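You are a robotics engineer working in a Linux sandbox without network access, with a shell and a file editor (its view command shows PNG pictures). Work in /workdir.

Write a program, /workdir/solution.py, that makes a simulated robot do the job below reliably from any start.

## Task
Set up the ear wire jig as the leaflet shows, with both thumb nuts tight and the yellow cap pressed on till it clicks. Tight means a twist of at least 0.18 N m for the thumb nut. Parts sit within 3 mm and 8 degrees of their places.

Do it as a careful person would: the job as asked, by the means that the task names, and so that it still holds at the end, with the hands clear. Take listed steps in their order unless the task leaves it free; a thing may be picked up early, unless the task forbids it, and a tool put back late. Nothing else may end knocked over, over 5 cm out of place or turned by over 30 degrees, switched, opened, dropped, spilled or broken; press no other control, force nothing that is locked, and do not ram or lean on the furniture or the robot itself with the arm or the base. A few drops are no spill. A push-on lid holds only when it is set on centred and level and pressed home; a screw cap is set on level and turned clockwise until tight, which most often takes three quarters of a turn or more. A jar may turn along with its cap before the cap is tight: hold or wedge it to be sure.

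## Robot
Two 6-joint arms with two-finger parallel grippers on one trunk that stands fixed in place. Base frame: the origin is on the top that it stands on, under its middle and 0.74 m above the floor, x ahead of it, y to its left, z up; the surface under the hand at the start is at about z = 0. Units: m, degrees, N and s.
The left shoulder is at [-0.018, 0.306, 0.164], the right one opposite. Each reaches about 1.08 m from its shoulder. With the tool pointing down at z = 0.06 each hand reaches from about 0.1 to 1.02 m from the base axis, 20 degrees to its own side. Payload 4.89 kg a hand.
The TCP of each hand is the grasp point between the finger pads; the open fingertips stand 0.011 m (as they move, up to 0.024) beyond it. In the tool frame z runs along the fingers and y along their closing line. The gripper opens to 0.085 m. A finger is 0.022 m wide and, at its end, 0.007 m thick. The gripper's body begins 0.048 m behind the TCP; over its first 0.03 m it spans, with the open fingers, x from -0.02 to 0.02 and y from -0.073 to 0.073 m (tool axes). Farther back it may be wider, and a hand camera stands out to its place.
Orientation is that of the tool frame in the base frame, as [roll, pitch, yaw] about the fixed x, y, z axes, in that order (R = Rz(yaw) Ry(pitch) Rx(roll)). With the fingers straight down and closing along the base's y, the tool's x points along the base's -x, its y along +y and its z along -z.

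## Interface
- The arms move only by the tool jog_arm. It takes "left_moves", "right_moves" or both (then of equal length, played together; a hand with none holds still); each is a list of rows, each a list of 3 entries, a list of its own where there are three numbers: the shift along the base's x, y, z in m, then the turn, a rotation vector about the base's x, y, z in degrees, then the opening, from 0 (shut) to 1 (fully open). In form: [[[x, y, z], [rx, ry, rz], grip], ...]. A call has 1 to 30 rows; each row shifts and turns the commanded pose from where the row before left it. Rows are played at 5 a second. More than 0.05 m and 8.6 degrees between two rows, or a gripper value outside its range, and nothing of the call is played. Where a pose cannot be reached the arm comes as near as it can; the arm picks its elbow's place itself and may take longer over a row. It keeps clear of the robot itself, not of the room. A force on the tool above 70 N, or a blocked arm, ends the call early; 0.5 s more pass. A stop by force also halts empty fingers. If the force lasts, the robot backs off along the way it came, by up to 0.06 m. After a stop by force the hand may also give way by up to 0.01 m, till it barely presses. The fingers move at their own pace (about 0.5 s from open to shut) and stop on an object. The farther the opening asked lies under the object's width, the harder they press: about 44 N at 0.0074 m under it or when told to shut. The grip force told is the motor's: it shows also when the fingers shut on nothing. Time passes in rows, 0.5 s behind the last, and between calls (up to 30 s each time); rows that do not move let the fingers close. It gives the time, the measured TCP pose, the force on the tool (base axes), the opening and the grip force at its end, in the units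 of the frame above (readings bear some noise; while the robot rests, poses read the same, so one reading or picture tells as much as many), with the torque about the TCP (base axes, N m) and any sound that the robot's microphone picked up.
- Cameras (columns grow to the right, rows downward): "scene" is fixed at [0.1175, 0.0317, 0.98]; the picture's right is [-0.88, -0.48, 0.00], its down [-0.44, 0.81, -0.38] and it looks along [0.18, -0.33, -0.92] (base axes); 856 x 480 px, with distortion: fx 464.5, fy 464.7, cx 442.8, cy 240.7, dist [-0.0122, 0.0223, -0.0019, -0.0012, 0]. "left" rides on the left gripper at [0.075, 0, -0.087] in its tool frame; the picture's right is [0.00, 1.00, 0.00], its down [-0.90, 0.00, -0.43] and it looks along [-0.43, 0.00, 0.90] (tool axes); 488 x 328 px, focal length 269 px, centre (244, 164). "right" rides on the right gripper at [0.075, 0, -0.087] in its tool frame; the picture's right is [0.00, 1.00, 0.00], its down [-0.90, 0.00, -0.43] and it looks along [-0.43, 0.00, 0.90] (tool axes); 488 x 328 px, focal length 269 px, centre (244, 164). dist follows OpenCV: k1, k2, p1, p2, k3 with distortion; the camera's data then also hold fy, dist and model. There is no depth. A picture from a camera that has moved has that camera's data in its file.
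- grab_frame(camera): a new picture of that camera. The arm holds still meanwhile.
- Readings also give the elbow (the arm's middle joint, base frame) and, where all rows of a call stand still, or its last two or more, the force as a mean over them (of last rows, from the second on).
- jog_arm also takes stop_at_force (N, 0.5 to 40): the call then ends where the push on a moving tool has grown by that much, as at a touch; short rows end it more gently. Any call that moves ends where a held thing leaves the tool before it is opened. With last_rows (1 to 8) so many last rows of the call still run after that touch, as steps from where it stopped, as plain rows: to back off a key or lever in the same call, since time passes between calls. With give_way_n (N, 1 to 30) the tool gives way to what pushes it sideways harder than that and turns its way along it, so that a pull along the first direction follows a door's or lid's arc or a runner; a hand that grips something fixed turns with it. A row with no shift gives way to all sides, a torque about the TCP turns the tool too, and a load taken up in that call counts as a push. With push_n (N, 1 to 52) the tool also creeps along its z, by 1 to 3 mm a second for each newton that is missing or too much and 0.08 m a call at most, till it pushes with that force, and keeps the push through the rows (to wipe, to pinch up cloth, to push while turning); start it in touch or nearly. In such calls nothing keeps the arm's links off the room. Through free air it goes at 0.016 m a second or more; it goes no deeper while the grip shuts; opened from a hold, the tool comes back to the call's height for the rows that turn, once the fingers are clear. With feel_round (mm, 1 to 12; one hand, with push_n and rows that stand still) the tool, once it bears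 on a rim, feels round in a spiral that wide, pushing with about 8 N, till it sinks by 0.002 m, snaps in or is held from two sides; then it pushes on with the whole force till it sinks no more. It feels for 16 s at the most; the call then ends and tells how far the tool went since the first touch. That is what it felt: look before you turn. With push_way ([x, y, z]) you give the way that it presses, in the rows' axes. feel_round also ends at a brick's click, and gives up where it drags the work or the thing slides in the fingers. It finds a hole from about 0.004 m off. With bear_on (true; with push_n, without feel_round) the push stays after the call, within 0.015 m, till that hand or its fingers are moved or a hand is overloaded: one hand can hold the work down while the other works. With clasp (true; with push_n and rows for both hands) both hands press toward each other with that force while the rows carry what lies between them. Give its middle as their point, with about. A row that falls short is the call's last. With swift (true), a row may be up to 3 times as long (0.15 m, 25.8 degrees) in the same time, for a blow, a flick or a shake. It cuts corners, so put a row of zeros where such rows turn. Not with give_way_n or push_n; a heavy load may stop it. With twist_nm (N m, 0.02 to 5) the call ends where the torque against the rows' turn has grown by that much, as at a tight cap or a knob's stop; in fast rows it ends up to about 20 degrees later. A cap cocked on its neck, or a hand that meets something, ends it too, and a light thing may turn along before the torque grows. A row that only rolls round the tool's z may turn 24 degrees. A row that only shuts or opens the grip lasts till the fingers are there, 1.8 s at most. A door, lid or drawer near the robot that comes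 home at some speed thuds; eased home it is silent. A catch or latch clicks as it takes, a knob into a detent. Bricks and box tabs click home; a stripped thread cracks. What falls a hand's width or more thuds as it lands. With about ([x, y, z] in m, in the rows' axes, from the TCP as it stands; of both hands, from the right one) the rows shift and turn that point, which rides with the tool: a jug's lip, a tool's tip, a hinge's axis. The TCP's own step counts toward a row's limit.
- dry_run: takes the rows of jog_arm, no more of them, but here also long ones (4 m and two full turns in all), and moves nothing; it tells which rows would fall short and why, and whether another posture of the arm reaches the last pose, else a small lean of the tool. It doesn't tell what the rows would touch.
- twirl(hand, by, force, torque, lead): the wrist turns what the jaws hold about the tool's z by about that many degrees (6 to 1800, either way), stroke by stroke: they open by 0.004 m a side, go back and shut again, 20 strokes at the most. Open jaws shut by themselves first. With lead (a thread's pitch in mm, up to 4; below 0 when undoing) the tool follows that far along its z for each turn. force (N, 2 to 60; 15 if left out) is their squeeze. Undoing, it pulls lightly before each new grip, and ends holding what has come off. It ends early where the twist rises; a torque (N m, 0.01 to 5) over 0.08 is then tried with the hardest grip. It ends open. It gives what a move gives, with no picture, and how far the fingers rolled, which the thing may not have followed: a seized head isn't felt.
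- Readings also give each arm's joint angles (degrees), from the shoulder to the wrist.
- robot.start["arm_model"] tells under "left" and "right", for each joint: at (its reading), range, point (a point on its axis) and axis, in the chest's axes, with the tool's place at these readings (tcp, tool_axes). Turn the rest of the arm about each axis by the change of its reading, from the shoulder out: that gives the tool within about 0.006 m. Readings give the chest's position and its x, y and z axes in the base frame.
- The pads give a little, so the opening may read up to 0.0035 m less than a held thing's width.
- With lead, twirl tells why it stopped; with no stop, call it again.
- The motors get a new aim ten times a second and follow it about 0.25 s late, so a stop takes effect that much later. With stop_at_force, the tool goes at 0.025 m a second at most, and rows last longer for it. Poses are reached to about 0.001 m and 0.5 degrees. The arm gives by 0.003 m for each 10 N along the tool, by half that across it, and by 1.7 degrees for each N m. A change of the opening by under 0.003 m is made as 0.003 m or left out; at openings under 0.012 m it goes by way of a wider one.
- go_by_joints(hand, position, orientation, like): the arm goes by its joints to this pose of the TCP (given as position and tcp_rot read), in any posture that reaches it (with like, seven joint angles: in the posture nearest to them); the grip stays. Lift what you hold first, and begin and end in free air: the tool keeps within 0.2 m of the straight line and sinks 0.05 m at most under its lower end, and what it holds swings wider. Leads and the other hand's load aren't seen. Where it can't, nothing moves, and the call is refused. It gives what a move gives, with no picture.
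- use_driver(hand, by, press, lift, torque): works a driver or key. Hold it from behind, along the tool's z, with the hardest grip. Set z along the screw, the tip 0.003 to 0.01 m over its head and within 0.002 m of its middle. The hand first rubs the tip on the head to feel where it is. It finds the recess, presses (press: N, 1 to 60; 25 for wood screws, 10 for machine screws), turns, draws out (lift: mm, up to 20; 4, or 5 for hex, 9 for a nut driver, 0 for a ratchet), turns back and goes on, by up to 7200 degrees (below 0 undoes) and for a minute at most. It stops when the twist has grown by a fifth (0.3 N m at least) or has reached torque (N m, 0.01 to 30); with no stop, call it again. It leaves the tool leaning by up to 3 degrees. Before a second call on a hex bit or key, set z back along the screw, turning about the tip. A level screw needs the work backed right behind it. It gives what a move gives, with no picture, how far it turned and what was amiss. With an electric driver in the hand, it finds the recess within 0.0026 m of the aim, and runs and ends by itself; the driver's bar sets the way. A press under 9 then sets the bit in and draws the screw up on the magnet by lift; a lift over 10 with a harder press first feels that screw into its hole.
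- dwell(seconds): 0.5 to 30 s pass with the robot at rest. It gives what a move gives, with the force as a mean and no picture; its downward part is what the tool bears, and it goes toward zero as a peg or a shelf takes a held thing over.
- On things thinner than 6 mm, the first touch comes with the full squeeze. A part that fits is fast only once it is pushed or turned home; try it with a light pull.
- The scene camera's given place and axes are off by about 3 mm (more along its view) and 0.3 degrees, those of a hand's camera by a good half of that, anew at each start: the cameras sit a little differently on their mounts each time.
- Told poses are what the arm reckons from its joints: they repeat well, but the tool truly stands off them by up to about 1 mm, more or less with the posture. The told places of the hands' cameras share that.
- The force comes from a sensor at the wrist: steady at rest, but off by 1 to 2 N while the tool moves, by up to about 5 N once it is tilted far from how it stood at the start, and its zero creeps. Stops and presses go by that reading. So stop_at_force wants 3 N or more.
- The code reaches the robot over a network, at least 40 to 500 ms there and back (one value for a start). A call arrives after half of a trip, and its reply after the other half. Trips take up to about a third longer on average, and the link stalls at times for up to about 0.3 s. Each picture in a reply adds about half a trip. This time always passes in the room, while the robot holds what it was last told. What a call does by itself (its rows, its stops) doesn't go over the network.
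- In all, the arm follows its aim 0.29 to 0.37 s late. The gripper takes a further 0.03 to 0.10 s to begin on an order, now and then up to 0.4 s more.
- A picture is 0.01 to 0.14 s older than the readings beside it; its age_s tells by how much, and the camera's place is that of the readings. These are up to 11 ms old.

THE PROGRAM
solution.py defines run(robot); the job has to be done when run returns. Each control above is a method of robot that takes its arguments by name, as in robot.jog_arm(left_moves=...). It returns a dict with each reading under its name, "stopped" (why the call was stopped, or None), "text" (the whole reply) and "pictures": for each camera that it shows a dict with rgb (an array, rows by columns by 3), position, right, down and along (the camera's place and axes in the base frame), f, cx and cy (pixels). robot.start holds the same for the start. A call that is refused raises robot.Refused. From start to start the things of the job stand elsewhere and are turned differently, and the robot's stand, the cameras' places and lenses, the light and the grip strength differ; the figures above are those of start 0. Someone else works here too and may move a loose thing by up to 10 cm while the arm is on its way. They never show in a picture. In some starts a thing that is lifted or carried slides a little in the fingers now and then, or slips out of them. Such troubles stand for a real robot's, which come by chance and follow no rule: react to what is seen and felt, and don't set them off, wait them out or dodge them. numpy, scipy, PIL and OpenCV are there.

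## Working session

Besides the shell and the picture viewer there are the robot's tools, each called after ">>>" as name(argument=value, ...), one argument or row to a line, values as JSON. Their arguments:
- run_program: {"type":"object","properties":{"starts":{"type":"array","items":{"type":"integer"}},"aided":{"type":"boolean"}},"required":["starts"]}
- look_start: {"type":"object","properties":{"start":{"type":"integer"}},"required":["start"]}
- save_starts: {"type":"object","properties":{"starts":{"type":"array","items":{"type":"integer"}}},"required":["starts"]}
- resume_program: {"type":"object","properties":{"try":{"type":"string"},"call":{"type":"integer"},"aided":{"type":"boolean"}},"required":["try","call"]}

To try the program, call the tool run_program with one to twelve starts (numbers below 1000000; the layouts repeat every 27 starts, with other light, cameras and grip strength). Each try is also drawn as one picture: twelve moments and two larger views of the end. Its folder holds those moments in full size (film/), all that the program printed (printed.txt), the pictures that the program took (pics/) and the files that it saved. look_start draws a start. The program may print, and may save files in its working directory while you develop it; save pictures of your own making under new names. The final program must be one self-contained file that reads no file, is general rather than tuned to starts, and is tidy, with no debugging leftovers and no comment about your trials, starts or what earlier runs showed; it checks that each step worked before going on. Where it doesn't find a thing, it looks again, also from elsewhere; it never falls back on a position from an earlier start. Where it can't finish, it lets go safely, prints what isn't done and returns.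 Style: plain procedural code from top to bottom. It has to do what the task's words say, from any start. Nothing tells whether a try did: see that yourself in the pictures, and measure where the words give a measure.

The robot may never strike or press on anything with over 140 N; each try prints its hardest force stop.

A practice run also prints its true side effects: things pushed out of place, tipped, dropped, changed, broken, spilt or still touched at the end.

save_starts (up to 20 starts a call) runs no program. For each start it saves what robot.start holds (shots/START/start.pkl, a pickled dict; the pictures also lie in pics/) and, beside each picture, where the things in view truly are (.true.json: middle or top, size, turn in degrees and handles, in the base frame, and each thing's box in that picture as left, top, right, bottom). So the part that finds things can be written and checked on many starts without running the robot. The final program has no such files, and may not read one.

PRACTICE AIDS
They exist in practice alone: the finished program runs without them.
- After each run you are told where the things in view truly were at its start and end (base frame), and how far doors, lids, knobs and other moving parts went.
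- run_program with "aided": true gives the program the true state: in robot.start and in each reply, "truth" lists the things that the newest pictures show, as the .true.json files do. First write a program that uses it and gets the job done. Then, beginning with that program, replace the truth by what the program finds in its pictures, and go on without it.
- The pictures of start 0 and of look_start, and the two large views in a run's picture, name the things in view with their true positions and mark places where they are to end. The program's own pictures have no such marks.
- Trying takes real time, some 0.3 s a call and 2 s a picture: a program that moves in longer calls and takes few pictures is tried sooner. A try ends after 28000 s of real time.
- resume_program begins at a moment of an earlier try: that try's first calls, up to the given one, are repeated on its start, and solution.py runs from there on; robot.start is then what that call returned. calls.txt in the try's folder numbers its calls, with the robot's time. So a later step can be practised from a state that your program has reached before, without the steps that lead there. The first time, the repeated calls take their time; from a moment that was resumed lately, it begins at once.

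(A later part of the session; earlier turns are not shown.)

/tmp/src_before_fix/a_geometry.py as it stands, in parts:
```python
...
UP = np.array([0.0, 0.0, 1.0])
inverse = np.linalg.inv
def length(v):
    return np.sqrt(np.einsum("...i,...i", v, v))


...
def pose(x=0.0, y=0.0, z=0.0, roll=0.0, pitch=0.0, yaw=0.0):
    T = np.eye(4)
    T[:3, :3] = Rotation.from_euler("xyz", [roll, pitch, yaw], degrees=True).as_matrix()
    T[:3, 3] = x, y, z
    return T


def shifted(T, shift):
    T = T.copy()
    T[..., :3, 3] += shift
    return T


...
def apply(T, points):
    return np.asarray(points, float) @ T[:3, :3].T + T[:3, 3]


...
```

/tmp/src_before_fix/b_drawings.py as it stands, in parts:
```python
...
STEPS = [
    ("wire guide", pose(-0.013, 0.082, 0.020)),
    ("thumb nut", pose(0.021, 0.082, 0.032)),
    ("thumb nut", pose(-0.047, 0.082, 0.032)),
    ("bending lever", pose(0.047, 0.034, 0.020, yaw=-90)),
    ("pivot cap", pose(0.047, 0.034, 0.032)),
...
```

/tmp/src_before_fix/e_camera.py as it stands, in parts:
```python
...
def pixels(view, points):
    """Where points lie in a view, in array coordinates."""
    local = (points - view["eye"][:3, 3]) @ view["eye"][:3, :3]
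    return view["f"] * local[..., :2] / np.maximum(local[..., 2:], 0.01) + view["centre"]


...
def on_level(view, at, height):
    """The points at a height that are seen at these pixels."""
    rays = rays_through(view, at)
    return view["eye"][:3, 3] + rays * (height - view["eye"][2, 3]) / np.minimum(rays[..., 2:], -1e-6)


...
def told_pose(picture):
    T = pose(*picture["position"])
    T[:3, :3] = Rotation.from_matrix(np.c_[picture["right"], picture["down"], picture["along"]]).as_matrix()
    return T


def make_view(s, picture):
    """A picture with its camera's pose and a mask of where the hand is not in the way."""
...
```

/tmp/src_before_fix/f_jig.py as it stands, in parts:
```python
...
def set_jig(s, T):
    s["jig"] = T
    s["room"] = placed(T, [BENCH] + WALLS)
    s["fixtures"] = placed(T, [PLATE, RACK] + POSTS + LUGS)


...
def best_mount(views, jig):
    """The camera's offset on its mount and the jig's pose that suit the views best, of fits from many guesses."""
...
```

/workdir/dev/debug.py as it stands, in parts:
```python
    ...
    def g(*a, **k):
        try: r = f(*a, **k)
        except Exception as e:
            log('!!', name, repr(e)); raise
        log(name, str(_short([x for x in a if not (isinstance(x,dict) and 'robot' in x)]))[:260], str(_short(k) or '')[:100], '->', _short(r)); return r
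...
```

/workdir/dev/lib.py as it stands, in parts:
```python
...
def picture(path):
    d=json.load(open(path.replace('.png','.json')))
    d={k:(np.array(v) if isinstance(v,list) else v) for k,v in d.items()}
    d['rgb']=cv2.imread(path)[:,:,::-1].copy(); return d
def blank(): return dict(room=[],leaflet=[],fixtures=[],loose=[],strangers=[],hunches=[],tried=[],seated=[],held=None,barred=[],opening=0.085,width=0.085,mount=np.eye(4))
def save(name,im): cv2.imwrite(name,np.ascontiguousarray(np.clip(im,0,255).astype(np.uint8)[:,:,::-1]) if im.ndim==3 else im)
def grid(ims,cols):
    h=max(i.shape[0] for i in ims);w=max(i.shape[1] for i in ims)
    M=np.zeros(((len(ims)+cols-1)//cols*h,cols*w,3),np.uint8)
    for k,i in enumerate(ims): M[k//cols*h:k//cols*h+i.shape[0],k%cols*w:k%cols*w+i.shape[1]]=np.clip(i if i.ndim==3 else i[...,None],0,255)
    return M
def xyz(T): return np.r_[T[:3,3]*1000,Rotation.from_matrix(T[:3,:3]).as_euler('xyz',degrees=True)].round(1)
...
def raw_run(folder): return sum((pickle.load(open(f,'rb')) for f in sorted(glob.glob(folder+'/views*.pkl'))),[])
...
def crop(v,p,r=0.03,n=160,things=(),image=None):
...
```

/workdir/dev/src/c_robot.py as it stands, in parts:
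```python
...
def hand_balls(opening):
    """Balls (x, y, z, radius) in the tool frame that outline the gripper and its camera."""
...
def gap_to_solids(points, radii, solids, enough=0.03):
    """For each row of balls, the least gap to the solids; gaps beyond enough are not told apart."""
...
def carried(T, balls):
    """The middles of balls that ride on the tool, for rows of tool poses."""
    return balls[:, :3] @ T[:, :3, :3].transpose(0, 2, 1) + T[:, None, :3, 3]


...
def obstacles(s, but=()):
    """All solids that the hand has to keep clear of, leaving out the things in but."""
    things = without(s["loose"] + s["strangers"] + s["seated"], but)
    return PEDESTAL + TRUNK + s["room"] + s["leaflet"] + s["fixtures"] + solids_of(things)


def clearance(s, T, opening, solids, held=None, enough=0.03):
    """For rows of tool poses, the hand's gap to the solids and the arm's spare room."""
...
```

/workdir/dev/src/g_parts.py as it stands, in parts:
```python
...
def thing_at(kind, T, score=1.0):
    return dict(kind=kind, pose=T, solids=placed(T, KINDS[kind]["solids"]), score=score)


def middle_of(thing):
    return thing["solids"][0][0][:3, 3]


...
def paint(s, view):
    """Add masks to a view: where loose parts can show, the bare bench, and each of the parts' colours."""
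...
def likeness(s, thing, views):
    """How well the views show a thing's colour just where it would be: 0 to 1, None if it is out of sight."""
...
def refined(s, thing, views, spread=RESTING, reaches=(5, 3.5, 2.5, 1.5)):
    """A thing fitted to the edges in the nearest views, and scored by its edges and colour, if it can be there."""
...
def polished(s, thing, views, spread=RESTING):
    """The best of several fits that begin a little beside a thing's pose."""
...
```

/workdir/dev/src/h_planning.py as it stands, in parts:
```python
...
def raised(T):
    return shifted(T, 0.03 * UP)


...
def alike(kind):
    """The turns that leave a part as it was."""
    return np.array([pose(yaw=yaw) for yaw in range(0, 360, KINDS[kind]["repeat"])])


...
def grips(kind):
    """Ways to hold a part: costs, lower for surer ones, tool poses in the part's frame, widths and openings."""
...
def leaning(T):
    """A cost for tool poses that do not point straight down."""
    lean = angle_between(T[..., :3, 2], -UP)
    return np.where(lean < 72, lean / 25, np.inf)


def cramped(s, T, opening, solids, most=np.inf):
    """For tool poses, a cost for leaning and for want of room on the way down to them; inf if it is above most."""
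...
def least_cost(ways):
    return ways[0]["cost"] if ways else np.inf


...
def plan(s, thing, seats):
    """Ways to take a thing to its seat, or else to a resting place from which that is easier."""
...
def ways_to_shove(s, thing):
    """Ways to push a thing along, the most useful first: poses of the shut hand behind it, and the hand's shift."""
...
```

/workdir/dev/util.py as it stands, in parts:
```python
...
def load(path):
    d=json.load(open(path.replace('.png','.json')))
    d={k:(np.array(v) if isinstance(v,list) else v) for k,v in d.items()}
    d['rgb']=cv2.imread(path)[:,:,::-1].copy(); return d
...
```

View /tmp/a.png

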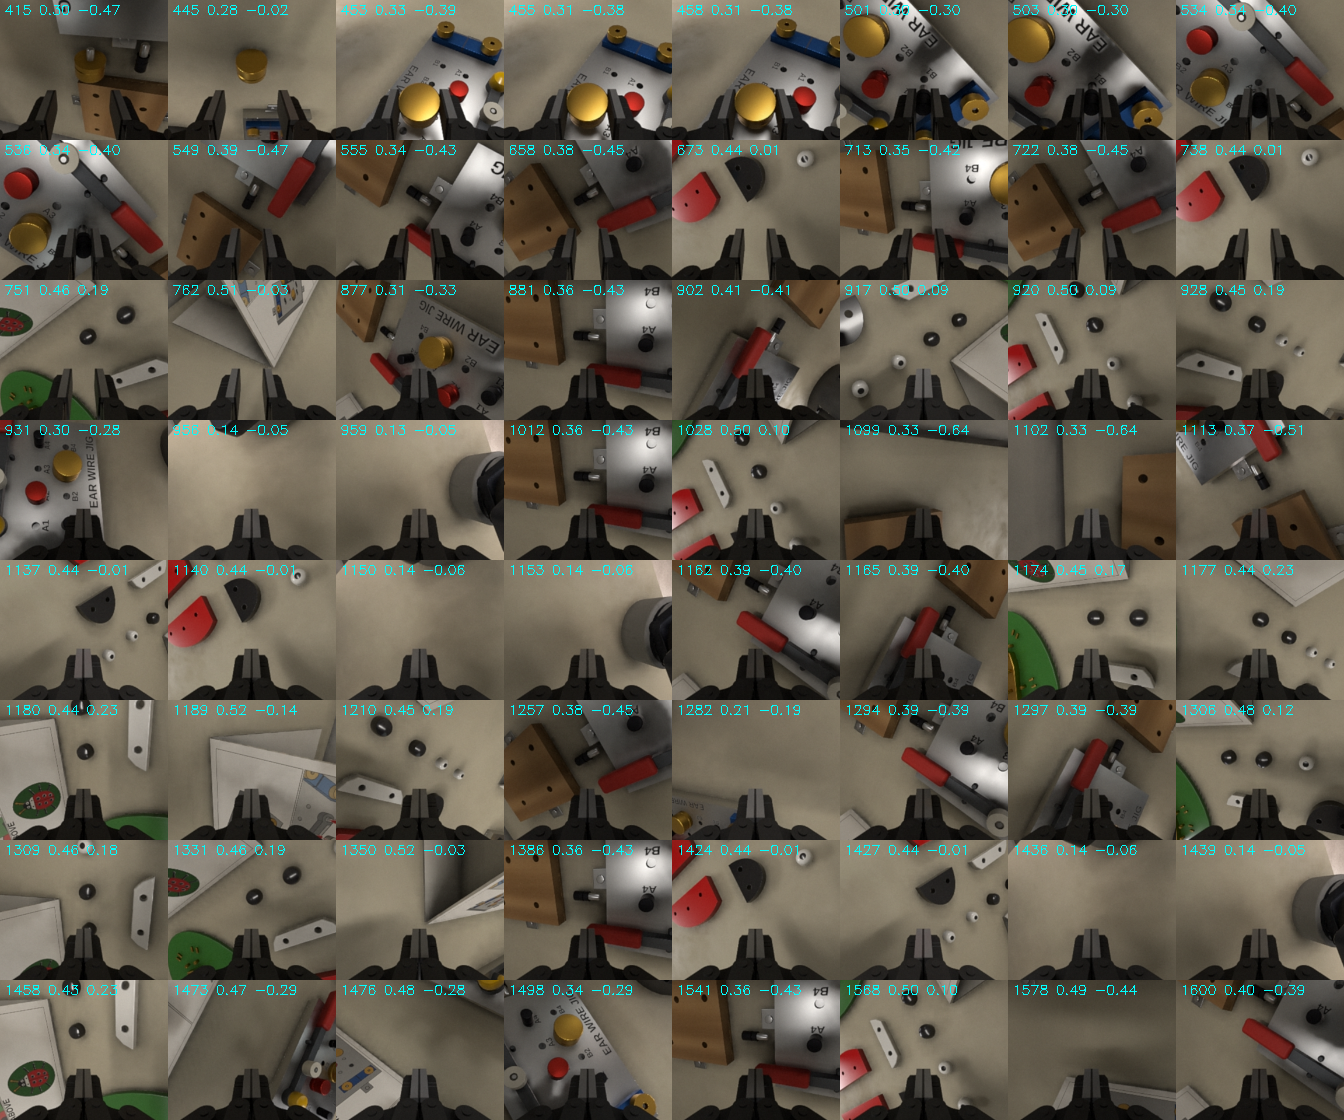

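```bash
cd /workdir; sed -n '1,/^def find(/p' dev/src/g_*
```

```text
# ---------------------------------------------------------------- finding the parts

RESTING = np.array([0.003, 0.003, 0.0002, 0.001, 0.001, 0.2])
LEANING = np.array([0.01, 0.01, 0.01, 0.2, 0.2, 0.2])


def thing_at(kind, T, score=1.0):
    return dict(kind=kind, pose=T, solids=placed(T, KINDS[kind]["solids"]), score=score)


def middle_of(thing):
    return thing["solids"][0][0][:3, 3]


def colour_of(thing):
    return KINDS[thing["kind"]]["colour"]


def score_of(thing):
    """How sure a thing is, with a leaning toward upright poses."""
    return thing["score"] + 0.04 * thing["pose"][2, 2]


def jig_so_far(s):
    """The solids of the plate, the rack and the parts that are in their seats."""
    return s["fixtures"][:2] + solids_of(s["seated"])


def grown(solids, by):
    return [(T, half + by, is_round) for T, half, is_round in solids]


def paint(s, view):
    """Add masks to a view: where loose parts can show, the bare bench, and each of the parts' colours."""
    height, width = view["open"].shape
    rays = rays_through(view, np.mgrid[1.5:width:4, 1.5:height:4].T)
    bench, jig, screens = (first_hit(solids, view["eye"][:3, 3], rays) for solids in (
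        s["room"][:1], s["fixtures"] + solids_of(s["seated"]), view["screens"] + s["leaflet"] + s["room"][1:]))
    for name, mask in (("free", np.minimum(bench, jig) < screens), ("bare", bench < np.minimum(jig, screens))):
        mask = cv2.resize(np.uint8(mask), (width, height), interpolation=cv2.INTER_NEAREST)
        view[name] = cv2.erode(mask & view["open"], np.ones((7, 7)))
    image = cv2.GaussianBlur(view["image"], (0, 0), 0.6) + 2
    if view["bare"].sum() > 10000:
        s["bench colour"] = np.median(image[view["bare"] > 0], axis=0)
    red, green, blue = np.moveaxis(image / s["bench colour"], 2, 0)
    light = (red + green + blue) / 3
    metre = view["f"] / view["eye"][2, 3]

    def against(operation, size):
        return light / cv2.morphologyEx(light, operation, np.ones((int(size * metre) | 1,) * 2))

    pit = against(cv2.MORPH_CLOSE, 0.009) < 0.62
    grey = (green > 0.72 * red) & (blue > 0.72 * green) & (blue < 1.6 * red)
    pale = grey & (blue > 0.97 * red) & (light > 0.5)
    view["bright"] = np.uint8(pale & (against(cv2.MORPH_OPEN, 0.028) > 1.24))
    # The plate is often as bright as the roller, which then shows only as an island bounded by edges.
    even = np.uint8(pale & (cv2.morphologyEx(np.log(light), cv2.MORPH_GRADIENT, np.ones((2, 2))) < 0.07))
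    even = cv2.erode(even, np.ones((2, 2)), anchor=(0, 0))
    _, labels, stats, _ = cv2.connectedComponentsWithStats(even, connectivity=4)
    island = cv2.dilate(np.uint8(stats[:, 2:4].max(1) < 0.03 * metre)[labels], np.ones((5, 5)))
    view["colours"] = {name: np.uint8(mask) & view["free"] for name, mask in dict(
        blue=(blue > 1.7 * red) & (blue > 0.25),
        red=green < 0.55 * red,
        gold=(blue < np.interp(light, [1.1, 1.6], [0.63, 0.88]) * green) & (green > 0.62 * red) & ~pit,
        black=grey & (against(cv2.MORPH_CLOSE, 0.028) < 0.55),
        white=view["bright"] & (island | view["bare"])).items()}


def likeness(s, thing, views):
    """How well the views show a thing's colour just where it would be: 0 to 1, None if it is out of sight."""
    kind, body = KINDS[thing["kind"]], thing["solids"][:1]
    top = middle_of(thing)[2] + (np.abs(body[0][0][2, :3]) * body[0][1]).max()
    scores, weights = [], []
    for view in views:
        eye = view["eye"][:3, 3]
        if not sample(view["free"], pixels(view, middle_of(thing))[None, None]):
            continue
        across = np.linalg.svd([middle_of(thing) - eye])[2][1:] * (length(body[0][1]) + 0.004)
        spots = middle_of(thing) + np.mgrid[-1:1:40j, -1:1:40j].T @ across
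        at, rays = pixels(view, spots), spots - eye
        depth, around = first_hit(body, eye, rays), first_hit(grown(body, 0.004), eye, rays) < np.inf
        inside = depth < np.inf
        hits = eye + np.where(inside, depth, 0)[..., None] * rays
        counted = around & (sample(view["free"], at) > 0) & ~(inside & (first_hit(jig_so_far(s), eye, rays) < depth))
        share = (counted & inside).sum() / inside.sum()
        if kind["colour"] == "white":
            counted &= ~inside | (hits[..., 2] > top - 0.003)
        if kind["pinned"]:
            inside &= first_hit(thing["solids"][1:], eye, rays) > depth
        for x, y, radius, z in kind["bores"]:
            inside &= length(hits - apply(thing["pose"], np.array([x, y, z]) * MM)) > radius * MM
        if share > 0.5:
            masks = [view["colours"][kind["colour"]]] + [view["bright"]] * (kind["colour"] == "white")
            scores.append(max((counted & inside & shown).sum() / max(1, (counted & (inside | shown)).sum())
                              for shown in (sample(mask, at) > 0 for mask in masks)))
            weights.append(share ** 2 / length(middle_of(thing) - eye))
    return np.average(scores, weights=weights) if scores else None


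def part_edges(kind):
    drawing = KINDS[kind]
    return lambda eye: outline(drawing["solids"], drawing["bores"], eye, 0.0015 if drawing["round"] else 0.003)


def groove_vote(view, T):
    """Above zero if a view shows the grey groove across a wire guide's top, below zero if the top is plain."""
    spots = apply(T, np.mgrid[-6:6.1:0.5, -7:7.1, 12:13].T[0] * MM)
    if angle_between(view["eye"][:3, 3] - T[:3, 3], T[:3, 2]) > 72 or not in_sight(view, spots[:, 12]).all():
        return 0
    red, _, blue = sample(view["image"], pixels(view, spots), cv2.INTER_LINEAR).mean(0).T + 2
    contrast = (red / blue)[6:-6].max() - (red / blue)[[0, -1]].max()
    return min(contrast - 0.08, 0.2) * (contrast > -0.04)


def flat_vote(view, T):
    """Above zero if a view shows a thumb nut's top to be flat, below zero if it shows the step of a boss there."""
    turn, radius = np.mgrid[0:2 * np.pi:25j, 5.5:10.2:6j]
    spots = apply(T, np.dstack([radius * np.cos(turn), radius * np.sin(turn), 15 + 0 * turn]) * MM)
    if angle_between(view["eye"][:3, 3] - T[:3, 3], T[:3, 2]) > 58 or not in_sight(view, spots[:, -1]).all():
        return 0
    light = np.log(sample(view["image"], pixels(view, spots), cv2.INTER_LINEAR).sum(2) + 6)
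    bends = np.abs(light[:, :2] + light[:, 4:] - 2 * light[:, 2:4]).max(1)
    return max(0.3 - np.percentile(bends, 90), -0.3)


def pin_vote(view, T, kind):
    """Above zero if a view shows a part's colour hidden where its pin would stand before its head."""
    eye, spots = view["eye"][:3, 3], apply(T, np.linspace(0, 0.0135, 12)[:, None] * UP)
    depth = first_hit(grown(placed(T, KINDS[kind]["solids"][:1]), -MM), eye, spots - eye)
    free, shown = (sample(mask, pixels(view, spots)[None])[0]
                   for mask in (view["free"], view["colours"][KINDS[kind]["colour"]]))
    return (free * (0.2 - shown))[(depth > 1) & (depth < np.inf)].sum()


def right_way_round(kind, T, views):
    """A part's pose, turned over if several views show that its groove, boss or pin is on the other side."""
    if len(views) > 1 and kind == "wire guide":
        return max(T, T @ pose(z=0.012, roll=180), key=lambda each: sum(groove_vote(view, each) for view in views))
    if len(views) > 1 and kind == "thumb nut":
        return max(T, T @ pose(z=0.015, roll=180), key=lambda each: sum(flat_vote(view, each) for view in views))
    if len(views) > 1 and KINDS[kind]["pinned"]:
        over = T @ pose(z=2 * KINDS[kind]["solids"][0][0][2, 3], roll=180)
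        votes = np.array([pin_vote(view, over, kind) for view in views])
        if (votes > 0).sum() > 1 and votes.sum() > max(0, sum(pin_vote(view, T, kind) for view in views)):
            return over
    return T


def can_be_there(s, thing):
    """Whether a thing is clear of all that is fixed.  Only a pin may be sunk, in the rack or a hole of the plate."""
    tip = apply(inverse(s["jig"]), thing["pose"][:3, 3])
    at_a_hole = distance(RACK, tip) < 0 or length(np.array([*HOLES.values()]) * MM - tip[:2]).min() < 0.004
    rim = rim_points(thing["solids"][:1] if KINDS[thing["kind"]]["pinned"] and at_a_hole else thing["solids"])
    return min(distance(solid, rim).min() for solid in PEDESTAL + s["room"] + s["fixtures"][:2]) > -0.004


def refined(s, thing, views, spread=RESTING, reaches=(5, 3.5, 2.5, 1.5)):
    """A thing fitted to the edges in the nearest views, and scored by its edges and colour, if it can be there."""
    views = [view for view in views if in_sight(view, middle_of(thing)[None], s["room"] + s["leaflet"])[0]]
    views = sorted(views, key=lambda view: length(view["eye"][:3, 3] - middle_of(thing)))[:4]
    T, _, support = fit(views, part_edges(thing["kind"]), thing["pose"], spread, reaches, jig_so_far(s))
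    thing = thing_at(thing["kind"], right_way_round(thing["kind"], T, views))
    score = np.sqrt(can_be_there(s, thing) * support * (likeness(s, thing, views) or 0))
    return dict(thing, score=score, support=support)


def polished(s, thing, views, spread=RESTING):
    """The best of several fits that begin a little beside a thing's pose."""
    for _ in range(3):
        about = pose(*middle_of(thing))
        turn = 0.003 / length(rim_points(thing["solids"]) - middle_of(thing)).max()
        steps = np.diag([0.003] * 3 + [turn] * 3)[spread > 0.002]
        starts = [about @ nudge(step) @ inverse(about) @ thing["pose"] for step in np.vstack([steps, -steps])]
        best = max((refined(s, thing_at(thing["kind"], T), views, spread) for T in starts), key=score_of)
        if best["score"] < thing["score"] + 0.03:
            break
        thing = best
    return thing


def rests(kind, yaws):
    """The poses in which a part can rest on a level top at z = 0."""
    if KINDS[kind]["round"]:
        turns = [pose(), pose(pitch=180)] + [pose(pitch=90, yaw=yaw) for yaw in yaws]
    else:
        turns = [pose(yaw=yaw) for yaw in yaws]
    return [shifted(T, -part_balls(kind, T)[:, 2].min() * UP) for T in turns]


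def level_under(s, point):
    return max(0.0, 0.1 - first_hit(jig_so_far(s), np.r_[point[:2], 0.1], -UP[None])[0])


def centroid(view, kind, T):
    """The middle of the patch that a part's coloured body makes in a view."""
    rim = rim_points(placed(T, KINDS[kind]["solids"][:1]))
    moments = cv2.moments(cv2.convexHull(np.float32(pixels(view, rim))))
    return np.array([moments["m10"], moments["m01"]]) / moments["m00"]


def stretch(view, spots):
    """The heading, in degrees, and the length of a patch."""
    flat = on_level(view, spots, 0.01)[:, :2]
    x, y = np.linalg.eigh(np.cov(flat.T))[1][:, 1]
    return np.degrees(np.arctan2(y, x)), np.ptp(flat @ [x, y])


def identify(s, view, spots, colour, views):
    """The part, at rest on a level top, that best explains a patch in a view, going by all the views."""
    heading, extent = stretch(view, spots)
    guesses = []
    for kind, drawing in KINDS.items():
        if drawing["colour"] != colour or not 0.3 < extent / (2 * length(drawing["solids"][0][1])) < 2.5:
            continue
        for T in rests(kind, heading + (np.arange(0, 360, 30) if drawing["round"] else np.r_[-5:6:5, 175:186:5])):
            body, whole = (T @ drawing["solids"][0][0])[:3, 3], part_balls(kind, T)[:, :3].mean(0)
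            may_sink = T[2, 2] > 0.9 and drawing["pinned"]
            for level, sunk in [(0, 0), (PLATE_TOP, 0), (0.032, 0)] + [(PLATE_TOP, 0.014)] * bool(may_sink):
                middle, top = (on_level(view, spots.mean(0), level - sunk + body[2] * n) for n in (1, 2))
                if abs(level_under(s, middle - body + whole) - level) < 0.004:
                    guess = shifted(T, middle - body)
                    shifts = [middle - on_level(view, centroid(view, kind, guess), middle[2])]
                    # Of a white part, often the top alone stands out.
                    shifts += [(top - middle) * [1, 1, 0]] if colour == "white" else []
                    guesses += [thing_at(kind, shifted(guess, shift)) for shift in shifts]
    hunch = None
    for some, least in (([view], 0.4), (views, 0.3)):
        scores = np.array([likeness(s, guess, some) or 0 for guess in guesses])
        hunch = dict(guesses[scores.argmax()], score=scores.max() / 2) if guesses else hunch
        guesses = [guesses[i] for i in np.argsort(-scores) if scores[i] > max(least, scores.max() - 0.2)]
    found = sorted((refined(s, guess, views) for guess in guesses[:12]), key=score_of)
    if found and 0.35 < found[-1]["score"] < 0.8:
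        found = [polished(s, thing, views) for thing in found[-1 if len(views) > 4 else -4:]]
    return max(found, key=score_of, default=hunch)


def identify_askew(s, view, spots, kind, views):
    """The pose of a part that best explains a patch, if it may lean or lie on anything."""
    body = KINDS[kind]["solids"][:1]
    if KINDS[kind]["round"]:
        turns = [pose(pitch=np.degrees(np.arccos(z)), yaw=137.5 * i) for i, z in enumerate(np.linspace(1, -1, 50))]
    else:
        turns = [pose(roll=roll, pitch=pitch, yaw=stretch(view, spots)[0])
                 for roll in range(0, 360, 45) for pitch in (-15, 0, 15, 90, 165, 180, 195)]
    guesses = []
    for T in turns:
        things = [thing_at(kind, shifted(T, on_level(view, spots.mean(0), height) - (T @ body[0][0])[:3, 3]))
                  for height in np.arange(0.007, 0.055, 0.006)]
        guesses.append(max((dict(thing, score=likeness(s, thing, views) or 0) for thing in things), key=score_of))
    least = max(0.35, max(guess["score"] for guess in guesses) - 0.25)
    found = []
    for guess in guesses:
        if guess["score"] > least:
            T = fit(views, lambda eye: outline(body, [], eye), guess["pose"], LEANING, (7, 4), jig_so_far(s))[0]
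            found.append(refined(s, guess if KINDS[kind]["round"] else thing_at(kind, T), views, LEANING))
    found = [polished(s, thing, views, LEANING) for thing in sorted(found, key=score_of)[-3:]]
    return max(found, key=score_of, default=None)


def patches(s, views):
    """The patches of colour in the views, as (view, pixels, colour), the best seen first."""
    found = []
    for view in views:
        inner = cv2.erode(view["free"], np.ones((5, 5)), borderValue=0)
        for colour, mask in view["colours"].items():
            count, labels, stats, centres = cv2.connectedComponentsWithStats(
                cv2.morphologyEx(mask, cv2.MORPH_OPEN, np.ones((3, 3))))
            for label in range(1, count):
                place = on_level(view, centres[label], 0.01)
                depth = (place - view["eye"][:3, 3]) @ view["eye"][:3, 2]
                if stats[label, 4] * (depth / view["f"]) ** 2 > 9e-5 and length(place - s["jig"][:3, 3]) < 0.56:
                    spots = np.argwhere(labels == label)
                    rank = length(place - view["eye"][:3, 3]) + (not inner[tuple(spots.T)].all())
                    found.append((rank + 2 * (colour in ("black", "white")), view, spots[:, ::-1], colour))
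    return [patch[1:] for patch in sorted(found, key=lambda patch: patch[0])]


def covers(things, view, spots):
    solids = grown(solids_of(things), 0.003)
    rays = rays_through(view, spots[::len(spots) // 50 + 1])
    return (first_hit(solids, view["eye"][:3, 3], rays) < np.inf).mean() > 0.6


def gap_between(thing, other):
    """The gap between two things, going by their rims and middles; below zero where they overlap."""
    return min(distance(solid, np.vstack([rim_points(b["solids"]), middle_of(b)])).min()
               for a, b in ((thing, other), (other, thing)) for solid in a["solids"])


def enter(s, thing):
    """List a thing as loose, unless its place is better explained by one that is listed."""
    rivals = [other for other in s["loose"] if gap_between(thing, other) < -0.0035]
    if all(thing["score"] > other["score"] for other in rivals):
        s["loose"] = without(s["loose"], rivals) + [thing]


def take_stock(s, views):
    """Bring the list of loose things up to date with new views.  What is no part is kept as a stranger."""
    for view in views:
        paint(s, view)
    doubtful = []
    for thing in list(s["loose"]):
        score = likeness(s, thing, views)
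        if score is not None and score < 0.65:
            doubtful.append(thing)
            thing["score"] = min(thing["score"], (thing["score"] + score) / 2)
            if score < 0.3:
                s["loose"] = without(s["loose"], [thing])
    for name in ("strangers", "hunches"):
        s[name] = [thing for thing in s[name]
                   if not any(in_sight(view, middle_of(thing)[None], margin=40)[0] for view in views)]
    unknown = []
    for view, spots, colour in patches(s, views):
        known = [thing for thing in without(s["loose"], doubtful) + s["seated"]
                 if colour in (colour_of(thing), "black", "white")]
        if not covers(known, view, spots):
            thing = identify(s, view, spots, colour, views)
            if thing and thing["score"] > 0.5:
                enter(s, thing)
                continue
            if thing:
                s["hunches"].append(thing)
            if colour != "white" and view["bare"][tuple(spots.T[::-1])].mean() > 0.9:
                unknown.append((view, spots))
    for view, spots in unknown:
        (x, y), size, yaw = cv2.minAreaRect(np.float32(on_level(view, spots, 0.008)[:, :2] / MM))
        if min(size) > 12 and not covers(s["loose"] + s["strangers"], view, spots):
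            box = pose(x * MM, y * MM, 0.007, yaw=yaw), np.r_[size, 14] * MM / 2, False
            s["strangers"].append(dict(solids=[box]))


def survey(s, views=()):
    """Look the whole bench over, each time from other places."""
    views, turn = list(views), next(s["turns"])
    lean, side, away, near = [(0, None, 0.3, -0.16), (28, 90, 0.3, -0.2), (15, 270, 0.36, -0.12)][turn % 3]
    ys = np.linspace(0.3, -0.3, 4) if turn == 0 else np.linspace(0.42, -0.3, 5)
    for x, y in [(0.1, y) for y in ys] + [(near, y) for y in ys[::-1]]:
        with contextlib.suppress(NoWay):
            views.append(look_at(s, apply(s["jig"], [x, y, 0.01]), away, lean, side))
    take_stock(s, views)


def look_round(s, thing, lean=28, views=()):
    """Add two close views of a thing, from new sides, to some views."""
    rim = rim_points(thing["solids"])
    point, away = (rim.min(0) + rim.max(0)) / 2, 0.18 + 0.4 * np.ptp(rim, axis=0).max()
    for _ in range(2):
        views = [*views, look_at(s, point, away, lean, unlike=views)]
        paint(s, views[-1])
    return views


def examine(s, thing, kind):
    """Look closely at where a thing was seen, and list anew what lies there.

    If nothing sure is seen at rest there, more views are taken, and a part of that kind is sought in any pose.
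    """
    def here(point):
        return length((point - middle_of(thing))[:2]) < 0.035

    views = []
    for _ in range(2):
        views = look_round(s, thing, views=views)
        s["loose"] = [other for other in s["loose"] if gap_between(thing, other) > -0.0035]
        take_stock(s, views)
        again = refined(s, thing, views)
        if again["score"] > 0.5:
            enter(s, again)
        best = max((other["score"] for other in s["loose"]
                    if here(middle_of(other)) and colour_of(other) == KINDS[kind]["colour"]), default=0.45)
        if best > 0.76:
            return
    near = [(view, spots) for view, spots, colour in patches(s, views)
            if colour == KINDS[kind]["colour"] and here(on_level(view, spots.mean(0), middle_of(thing)[2]))]
    for view, spots in near[:2]:
        askew = identify_askew(s, view, spots, kind, views)
        if askew and askew["score"] > best + 0.06:
            best = askew["score"]
            enter(s, askew)


def among(thing, places):
    return sum(length((middle_of(thing) - place)[:2]) < 0.03 for place in places)


def trust(s, thing):
    """How sure a thing is one of the jig's parts: less so where a grip has failed, or far off among other work."""
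    far_off = np.interp(length(middle_of(thing) - s["jig"][:3, 3]), [0.38, 0.44], [0, 0.12])
    return thing["score"] - far_off - min(0.04 * among(thing, s["tried"]), 0.16)


def find(s, kind):
```

```bash
cd /workdir && sed -n '/^def calibrate/,$p' dev/src/f_*; sed -n '/^def make_view/,/^def pixels/p' dev/src/e_* | head -32; sed -n '/^def set_jig/,/^def find_leaflet/p' dev/src/f_* | head -40
```

```text
def calibrate(s):
    """Find how the camera sits on its mount, from views of the plate with the hand turned all ways."""
    middle = apply(s["jig"], [0, 0, PLATE_TOP])
    views = [look_at(s, middle, away, lean, yaw=yaw) for away, lean, yaw in
             ((0.24, 15, -150), (0.2, 15, -80), (0.27, 0, -10), (0.2, 15, 50), (0.24, 15, 120))]
    s["mount"], T = best_mount(views, s["jig"])
    set_jig(s, T)
    return [dict(view, eye=view["told"] @ s["mount"]) for view in views]


def leaflet_edges(eye):
    points, tangents = outline([LEAFLET], [], eye, 0.02)
    return points[points[:, 2] > -1e-6], tangents[points[:, 2] > -1e-6]


def find_leaflet(s):
    """Find where the leaflet leans, by its being whiter than what is round it."""
    view = look_at(s, apply(s["jig"], [0.22, 0, 0.07]), 0.42, 40, side=180, yaw=0)
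    white = np.log(cv2.morphologyEx(view["image"][..., 2], cv2.MORPH_CLOSE, np.ones((5, 5))) + 10)
    points, tangents = leaflet_edges(UP)
    inward = np.cross(UP, tangents)
    inward *= np.sign(((LEAFLET[0][:3, 3] - points) * inward).sum(1))[:, None]
    shifts = apply(s["jig"], np.mgrid[0.1:0.3:0.005, -0.18:0.18:0.007, 0:1].reshape(3, -1).T)
    best = -np.inf, None
    for yaw in range(-30, 31, 2):
        T = pose(pitch=-LEAFLET_LEAN, yaw=yaw)
        at = [pixels(view, shifts[:, None] + apply(T, points + side * inward)) for side in (0.009, -0.009)]
        step = np.clip(sample(white, at[0]) - sample(white, at[1]), -0.15, 0.15)
        scores = (step * sample(view["open"], at[0]) * sample(view["open"], at[1])).sum(1)
        if scores.max() > best[0]:
            best = scores.max(), shifted(T, shifts[scores.argmax()])
    T = fit([view], leaflet_edges, best[1], LEVEL / 2, (4, 3, 2))[0]
    s["leaflet"] = placed(T, [LEAFLET_ROOM]) + placed(T @ pose(pitch=LEAFLET_LEAN), [LEAFLET_STAND])
    return view


def make_view(s, picture):
    """A picture with its camera's pose and a mask of where the hand is not in the way."""
    told = told_pose(picture)
    view = dict(told=told, eye=told @ s["mount"], f=picture["f"], tool=told @ inverse(s["camera"]),
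                centre=np.array([picture["cx"], picture["cy"]]) - 0.5,
                image=cv2.GaussianBlur(np.float32(picture["rgb"]), (0, 0), 0.6),
                open=np.ones(picture["rgb"].shape[:2], np.uint8),
                screens=arm_solids(s["tool"]) + PEDESTAL + TRUNK)
    balls = hand_balls(s["width"])
    rim = np.vstack([np.eye(3), -np.eye(3)])
    for side, (near, far) in itertools.product((-1, 1), ((-0.026, 1), (-0.08, -0.005))):
        some = balls[(side * balls[:, 1] >= 0) & (balls[:, 2] > near) & (balls[:, 2] < far)]
        at = pixels(view, apply(s["tool"], (some[:, None, :3] + some[:, None, 3:] * rim).reshape(-1, 3)))
        cv2.fillConvexPoly(view["open"], cv2.convexHull(np.int32(np.round(at))), 0)
    return view


def snap(s):
    return make_view(s, s["robot"].grab_frame(camera="right")["pictures"]["right"])


def look_at(s, point, away, lean=0, side=None, yaw=None, unlike=()):
    """Take a picture of a point from about that far away, and lean degrees off straight above.

    Where it can, the camera stands on the given side of the point (a bearing in degrees), with the
    tool at the given yaw, and sees the point from another direction than the views in unlike did.
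    """
    stands = [(0, 0)] + list(itertools.product((15, 28, 40), range(0, 360, 30)))
    leans, sides, yaws, aways = np.array([(*stand, turn, away * more) for stand in stands
                                          for turn in range(0, 360, 30) for more in (1, 1.3)]).T
    bearing = np.radians(sides)
    tipped = Rotation.from_rotvec(leans[:, None] * np.c_[-np.sin(bearing), np.cos(bearing), 0 * bearing], degrees=True)
def set_jig(s, T):
    s["jig"] = T
    s["room"] = placed(T, [BENCH] + WALLS)
    s["fixtures"] = placed(T, [PLATE, RACK] + POSTS + LUGS)


def clear_the_stage(s):
    """Lift both hands, and put the left one aside."""
    now = s["robot"].dwell(seconds=0.5)
    left = pose(*now["left_position"], *now["left_tcp_rot"])
    high = pose(0.42, left[1, 3], 0.42) @ DOWN
    way = [left] + straight(left, high, 0.04) + straight(high, pose(0.42, 0.5, 0.42) @ DOWN, 0.045)
    for first in range(0, len(way) - 1, 30):
        if s["robot"].jog_arm(left_moves=rows_through(way[first:first + 31], FULLY_OPEN))["stopped"]:
            raise Trouble("the left arm could not be put aside")
    move(s, straight(s["aim"], shifted(s["aim"], max(0, 0.42 - s["aim"][2, 3]) * UP), 0.03))


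def find_jig(s):
    """Look for the plate from high up, from one place after another."""
    for x, y in ((0.33, -0.42), (0.3, -0.25), (0.3, -0.55), (0.3, -0.05)):
        if travel(s, pose(x, y, 0.4, pitch=12) @ DOWN):
            T, support = match_plate(snap(s))
            if support > 0.55:
                return set_jig(s, shifted(T, -T[2, 3] * UP))
    raise Trouble("the jig's plate was not found")


def best_mount(views, jig):
    """The camera's offset on its mount and the jig's pose that suit the views best, of fits from many guesses."""
    fits = []
    for x, y, right, down in sorted(itertools.product((0, -0.004, 0.004), repeat=4), key=np.linalg.norm):
        guess = pose(right, down)
        T, mount, support = fit([dict(view, eye=view["told"] @ guess) for view in views], plate_edges,
                                shifted(jig, [x, y, 0]), LEVEL + [0, 0, 0.0002, 0, 0, 0], (8, 6, 4, 3, 2, 1.5, 1.5),
                                placed(jig, POSTS), [0.003] * 3 + [0.006] * 3)
        fits.append((support, guess @ mount, T))
        if support > 0.9:
            break
    support, mount, T = max(fits, key=lambda each: each[0])
```

```bash
cd /workdir && cat >> dev/lib.py <<'E'
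def load_final(folder, done=0):
    """state and a function n -> view for a run of the final build (no views.pkl)"""
    k=int(folder.split('start')[1]); s=blank(); s.update(pickle.load(open('/workdir/dev/truth27.pkl','rb'))[k%27][0])
    s.update(loose=[],strangers=[],hunches=[],tried=[],held=None,barred=[],mount=np.eye(4))
    P={int(os.path.basename(p).split('_')[0]):p for p in glob.glob(folder+'/pics/*_right.png')}; N=sorted(P)
    def view(n):
        q=picture(P[n]); s['tool']=s['aim']=told_pose(q)@inverse(s['camera']); g=np.float32(q['rgb']).mean(2)
        vs=[make_view(dict(s,width=w),q) for w in (0,.008,.013,.019,.024,.029,.034,.04,.085)]
        v=min(vs,key=lambda v:g[:260][v['open'][:260]==0].mean()); v['n']=n; return v
    best=None
    for i in range(1,6):
        vs=[view(n) for n in N[i:i+5]]
        if all(length(on_level(v,v['centre'],.02)-s['jig'][:3,3])<.08 and v['eye'][2,3]<.38 for v in vs): break
    s['mount'],T=best_mount(vs,s['jig']); set_jig(s,T); paint(s,view(N[i]))
    s['seated']=[thing_at(kind,s['jig']@T) for kind,T in STEPS[:done]]
    return s,view,N
E
cat > dev/t_271.py <<'E'
exec(open('dev/lib.py').read())
s,view,N=load_final('runs/056_start271',10)
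c=np.array([.341,-.469,.006])
V=[]
for n in N:
    if 540<n<1300:
        v=view(n)
        if length(v['eye'][:3,3]-c)<.26 and length(pixels(v,c)-v['centre'])<70: paint(s,v); V.append(v)
print([v['n'] for v in V])
T=pose(.341,-.469+.0165,.0063,pitch=90,yaw=-90)
t=polished(s,refined(s,thing_at('stop peg',T),V[:4]),V[:4]); print(xyz(t['pose']),t['score'],t['support'])
ims=[]
for v in V[:16]:
    r=refined(s,t,[v]); print(v['n'],'like %.2f'%(likeness(s,t,[v]) or -1),'sup %.2f'%r['support'],end=' | ')
    ims+= [crop(v,c,.035,170,[t]), crop(v,c,.035,170,image=np.float32(np.dstack([v['colours']['black']*255,v['free']*80,v['bare']*80])))]
save('/tmp/a.png',grid(ims,8))
pickle.dump((s,V,t),open('/tmp/271.pkl','wb'))
s['loose']=[t]
w=plan(s,t,s['jig']@STEPS[10][1]@alike('stop peg')); print('\nplan',len(w),least_cost(w))
E
python dev/t_271.py
```

```text
Traceback (most recent call last):
  File "/workdir/dev/t_271.py", line 2, in <module>
    s,view,N=load_final('runs/056_start271',10)
             ~~~~~~~~~~^^^^^^^^^^^^^^^^^^^^^^^^
  File "<string>", line 65, in load_final
  File "<string>", line 60, in view
KeyError: 'camera'
```

View /tmp/a.png

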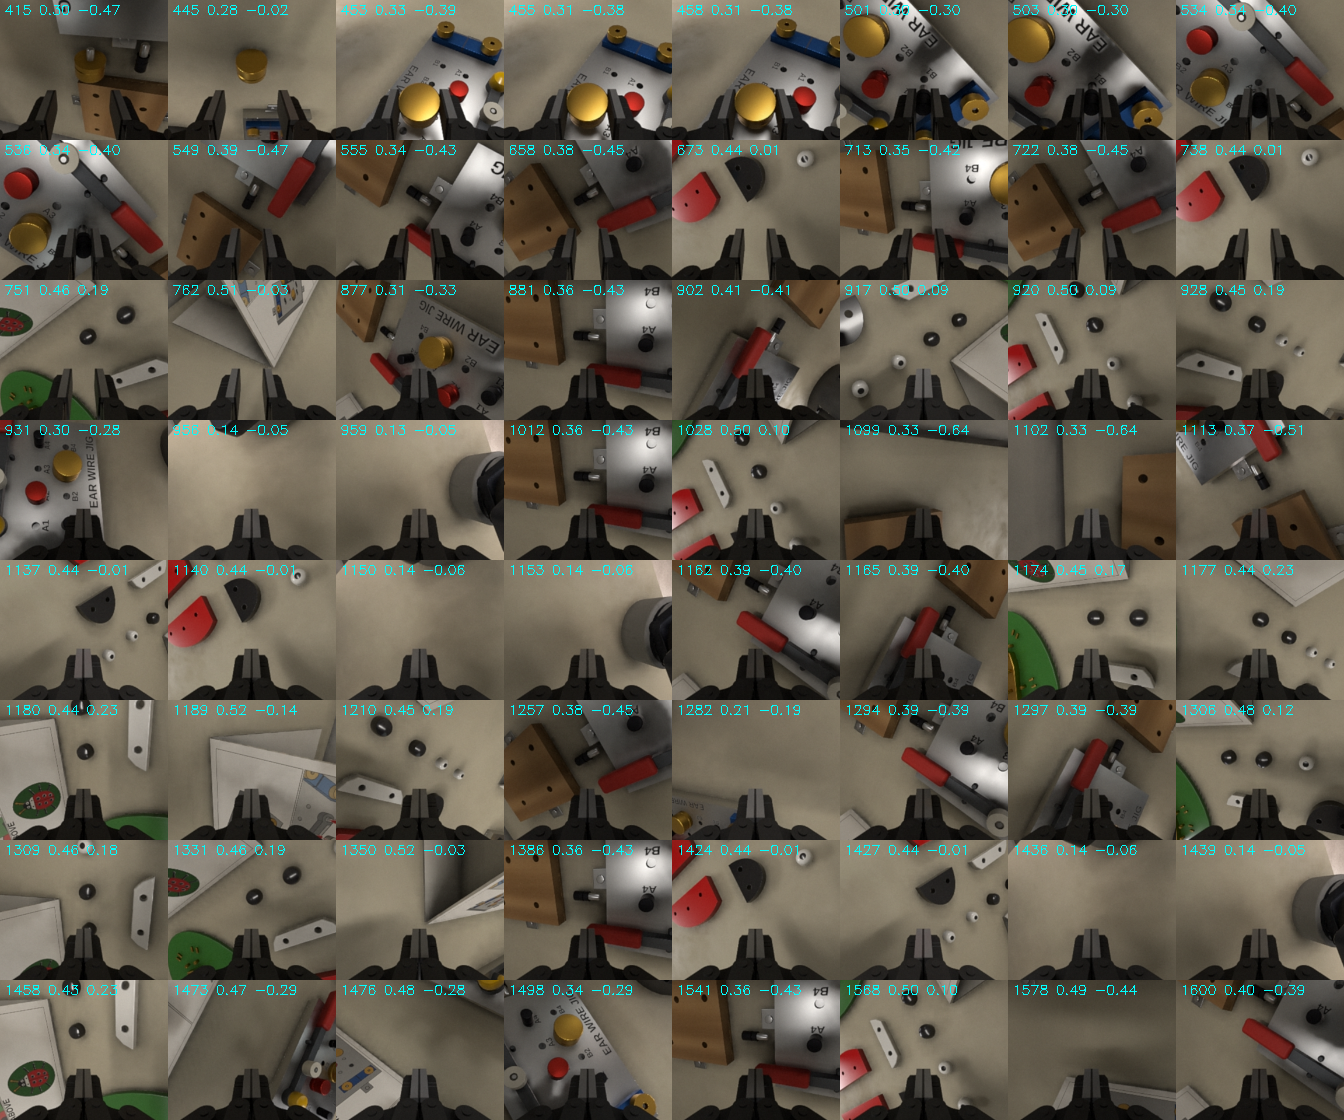

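```bash
cd /workdir && python - <<'E'
p='dev/lib.py'; t=open(p).read()
t=t.replace("    P={int(os.path.basename(p).split('_')[0]):p for p in glob.glob(folder","    s['camera']=raw_run('/workdir/runs/058_start272')[0]['s']['camera']\n    P={int(os.path.basename(p).split('_')[0]):p for p in glob.glob(folder")
open(p,'w').write(t)
E
rm /tmp/a.png; python dev/t_271.py
```

```text
[546, 549, 552, 555, 560, 616, 622, 658, 661, 664, 667, 710, 713, 716, 719, 722, 725, 728, 731, 774, 777, 780, 783, 786, 792, 795, 843, 846, 849, 852, 855, 861, 881, 884, 887, 890, 893, 899, 902, 1012, 1015, 1018, 1022, 1041, 1047, 1087, 1090, 1096, 1113, 1116, 1119, 1122, 1125, 1128, 1131, 1134, 1165, 1257, 1260, 1263, 1266, 1297]
[ 342.8 -452.6    6.   179.6   90.    88.6] 0.6850586036698953 0.6236263736263736
546 like 0.70 sup 0.62 | 549 like 0.75 sup 0.67 | 552 like 0.84 sup 0.67 | 555 like 0.71 sup 0.62 | 560 like 0.74 sup 0.85 | 616 like 0.66 sup 0.77 | 622 like 0.63 sup 0.61 | 658 like 0.65 sup 0.53 | 661 like 0.72 sup 0.66 | 664 like 0.76 sup 0.82 | 667 like 0.78 sup 0.58 | 710 like 0.85 sup 0.80 | 713 like 0.76 sup 0.62 | 716 like 0.76 sup 0.60 | 719 like 0.74 sup 0.61 | 722 like 0.65 sup 0.60 | 
plan 0 inf
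```

View /tmp/a.png

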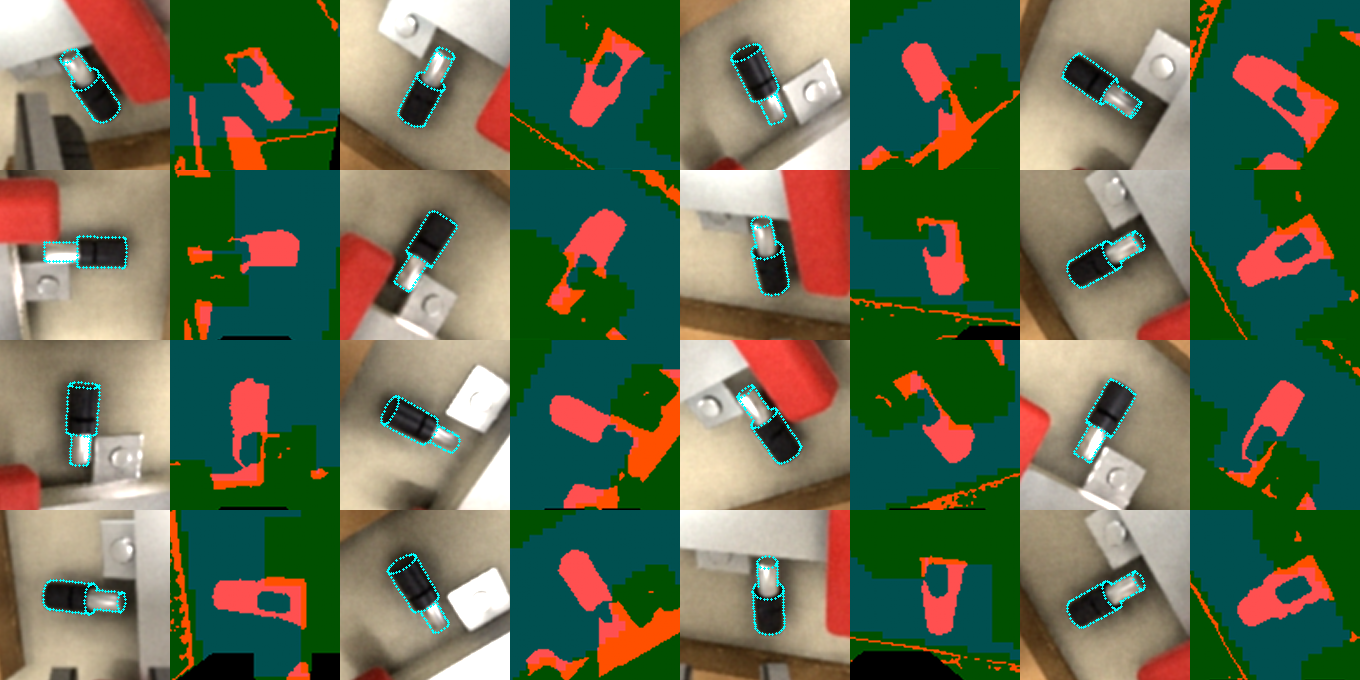

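```bash
cd /workdir && cat > /tmp/t.py <<'E'
exec(open('dev/lib.py').read())
s,V,t=pickle.load(open('/tmp/271.pkl','rb')); s['loose']=[t]
sol=obstacles(s,[t]); print(apply(inverse(s['jig']),middle_of(t)))
costs,in_part,widths,openings=grips('stop peg')
takes=t['pose']@alike('stop peg')@in_part[:,None]
for o in np.unique(openings):
    T=takes[openings==o].reshape(-1,4,4); T=T[np.isfinite(leaning(T))]
    h=np.min([clearance(s,P,o,sol,enough=.006)[0] for P in (T,shifted(T,.012*UP),raised(T))],0)
    i=np.argsort(-h)[:4]
    print(o,len(T),np.isfinite(cramped(s,T,o,sol)).sum(),h[i].round(4))
    B=hand_balls(o)
    for j in i[:3]:
        g=[gap_to_solids(carried(T[j][None],B),B[:,3],[x])[0] for x in sol]; k=np.argsort(g)[:3]
        print('   ',xyz(T[j]),[(int(a),round(g[a]*1000,1),(apply(inverse(s['jig']),sol[a][0][:3,3])*1000).round().tolist()) for a in k])
print([(len(p),(sh*1000).round().tolist()) for p,sh in ways_to_shove(s,t) if len(p)][:5])
E
python /tmp/t.py
```

```text
[ 0.0107 -0.1457  0.006 ]
0.018000000000000002 4516 0 [0.0009 0.0009 0.     0.    ]
    [ 342.4 -472.5   27.6 -180.   -10.   -91. ] [(34, np.float64(0.9), [47.0, -100.0, 28.0]), (8, np.float64(1.6), [12.0, 495.0, -50.0]), (23, np.float64(3.5), [-9.0, 0.0, 1.0])]
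    [ 342.4 -472.5   27.6  180.    10.    89. ] [(34, np.float64(0.9), [47.0, -100.0, 28.0]), (8, np.float64(1.6), [12.0, 495.0, -50.0]), (23, np.float64(3.5), [-9.0, 0.0, 1.0])]
    [ 342.1 -493.    16.9 -180.    40.   -91. ] [(8, np.float64(-8.9), [12.0, 495.0, -50.0]), (17, np.float64(-3.1), [-4.0, -245.0, 10.0]), (23, np.float64(7.1), [-9.0, 0.0, 1.0])]
0.023 4516 0 [0.0009 0.0009 0.     0.    ]
    [ 342.4 -472.5   27.6 -180.   -10.   -91. ] [(34, np.float64(0.9), [47.0, -100.0, 28.0]), (8, np.float64(1.8), [12.0, 495.0, -50.0]), (23, np.float64(3.4), [-9.0, 0.0, 1.0])]
    [ 342.4 -472.5   27.6  180.    10.    89. ] [(34, np.float64(0.9), [47.0, -100.0, 28.0]), (8, np.float64(1.8), [12.0, 495.0, -50.0]), (23, np.float64(3.4), [-9.0, 0.0, 1.0])]
    [ 326.  -487.1   15.4 -116.6   14.5  -64.4] [(8, np.float64(-15.4), [12.0, 495.0, -50.0]), (17, np.float64(-13.0), [-4.0, -245.0, 10.0]), (23, np.float64(4.2), [-9.0, 0.0, 1.0])]
0.038799999999999994 81 0 [0. 0. 0. 0.]
    [ 348.5 -469.1   27.5 -180.    -0.    -1. ] [(16, np.float64(-2.7), [0.0, 0.0, 10.0]), (17, np.float64(3.7), [-4.0, -245.0, 10.0]), (23, np.float64(3.9), [-9.0, 0.0, 1.0])]
    [ 342.7 -469.    28.3 -180.   -15.    -1. ] [(16, np.float64(-3.6), [0.0, 0.0, 10.0]), (17, np.float64(2.8), [-4.0, -245.0, 10.0]), (8, np.float64(3.4), [12.0, 495.0, -50.0])]
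    [ 336.9 -468.9   27.6 -180.   -30.    -1. ] [(16, np.float64(-5.2), [0.0, 0.0, 10.0]), (17, np.float64(1.1), [-4.0, -245.0, 10.0]), (8, np.float64(2.3), [12.0, 495.0, -50.0])]
[(14, [42.0, -11.0, 0.0]), (14, [51.0, -14.0, 0.0]), (14, [42.0, -11.0, 0.0]), (14, [51.0, -14.0, 0.0])]
```

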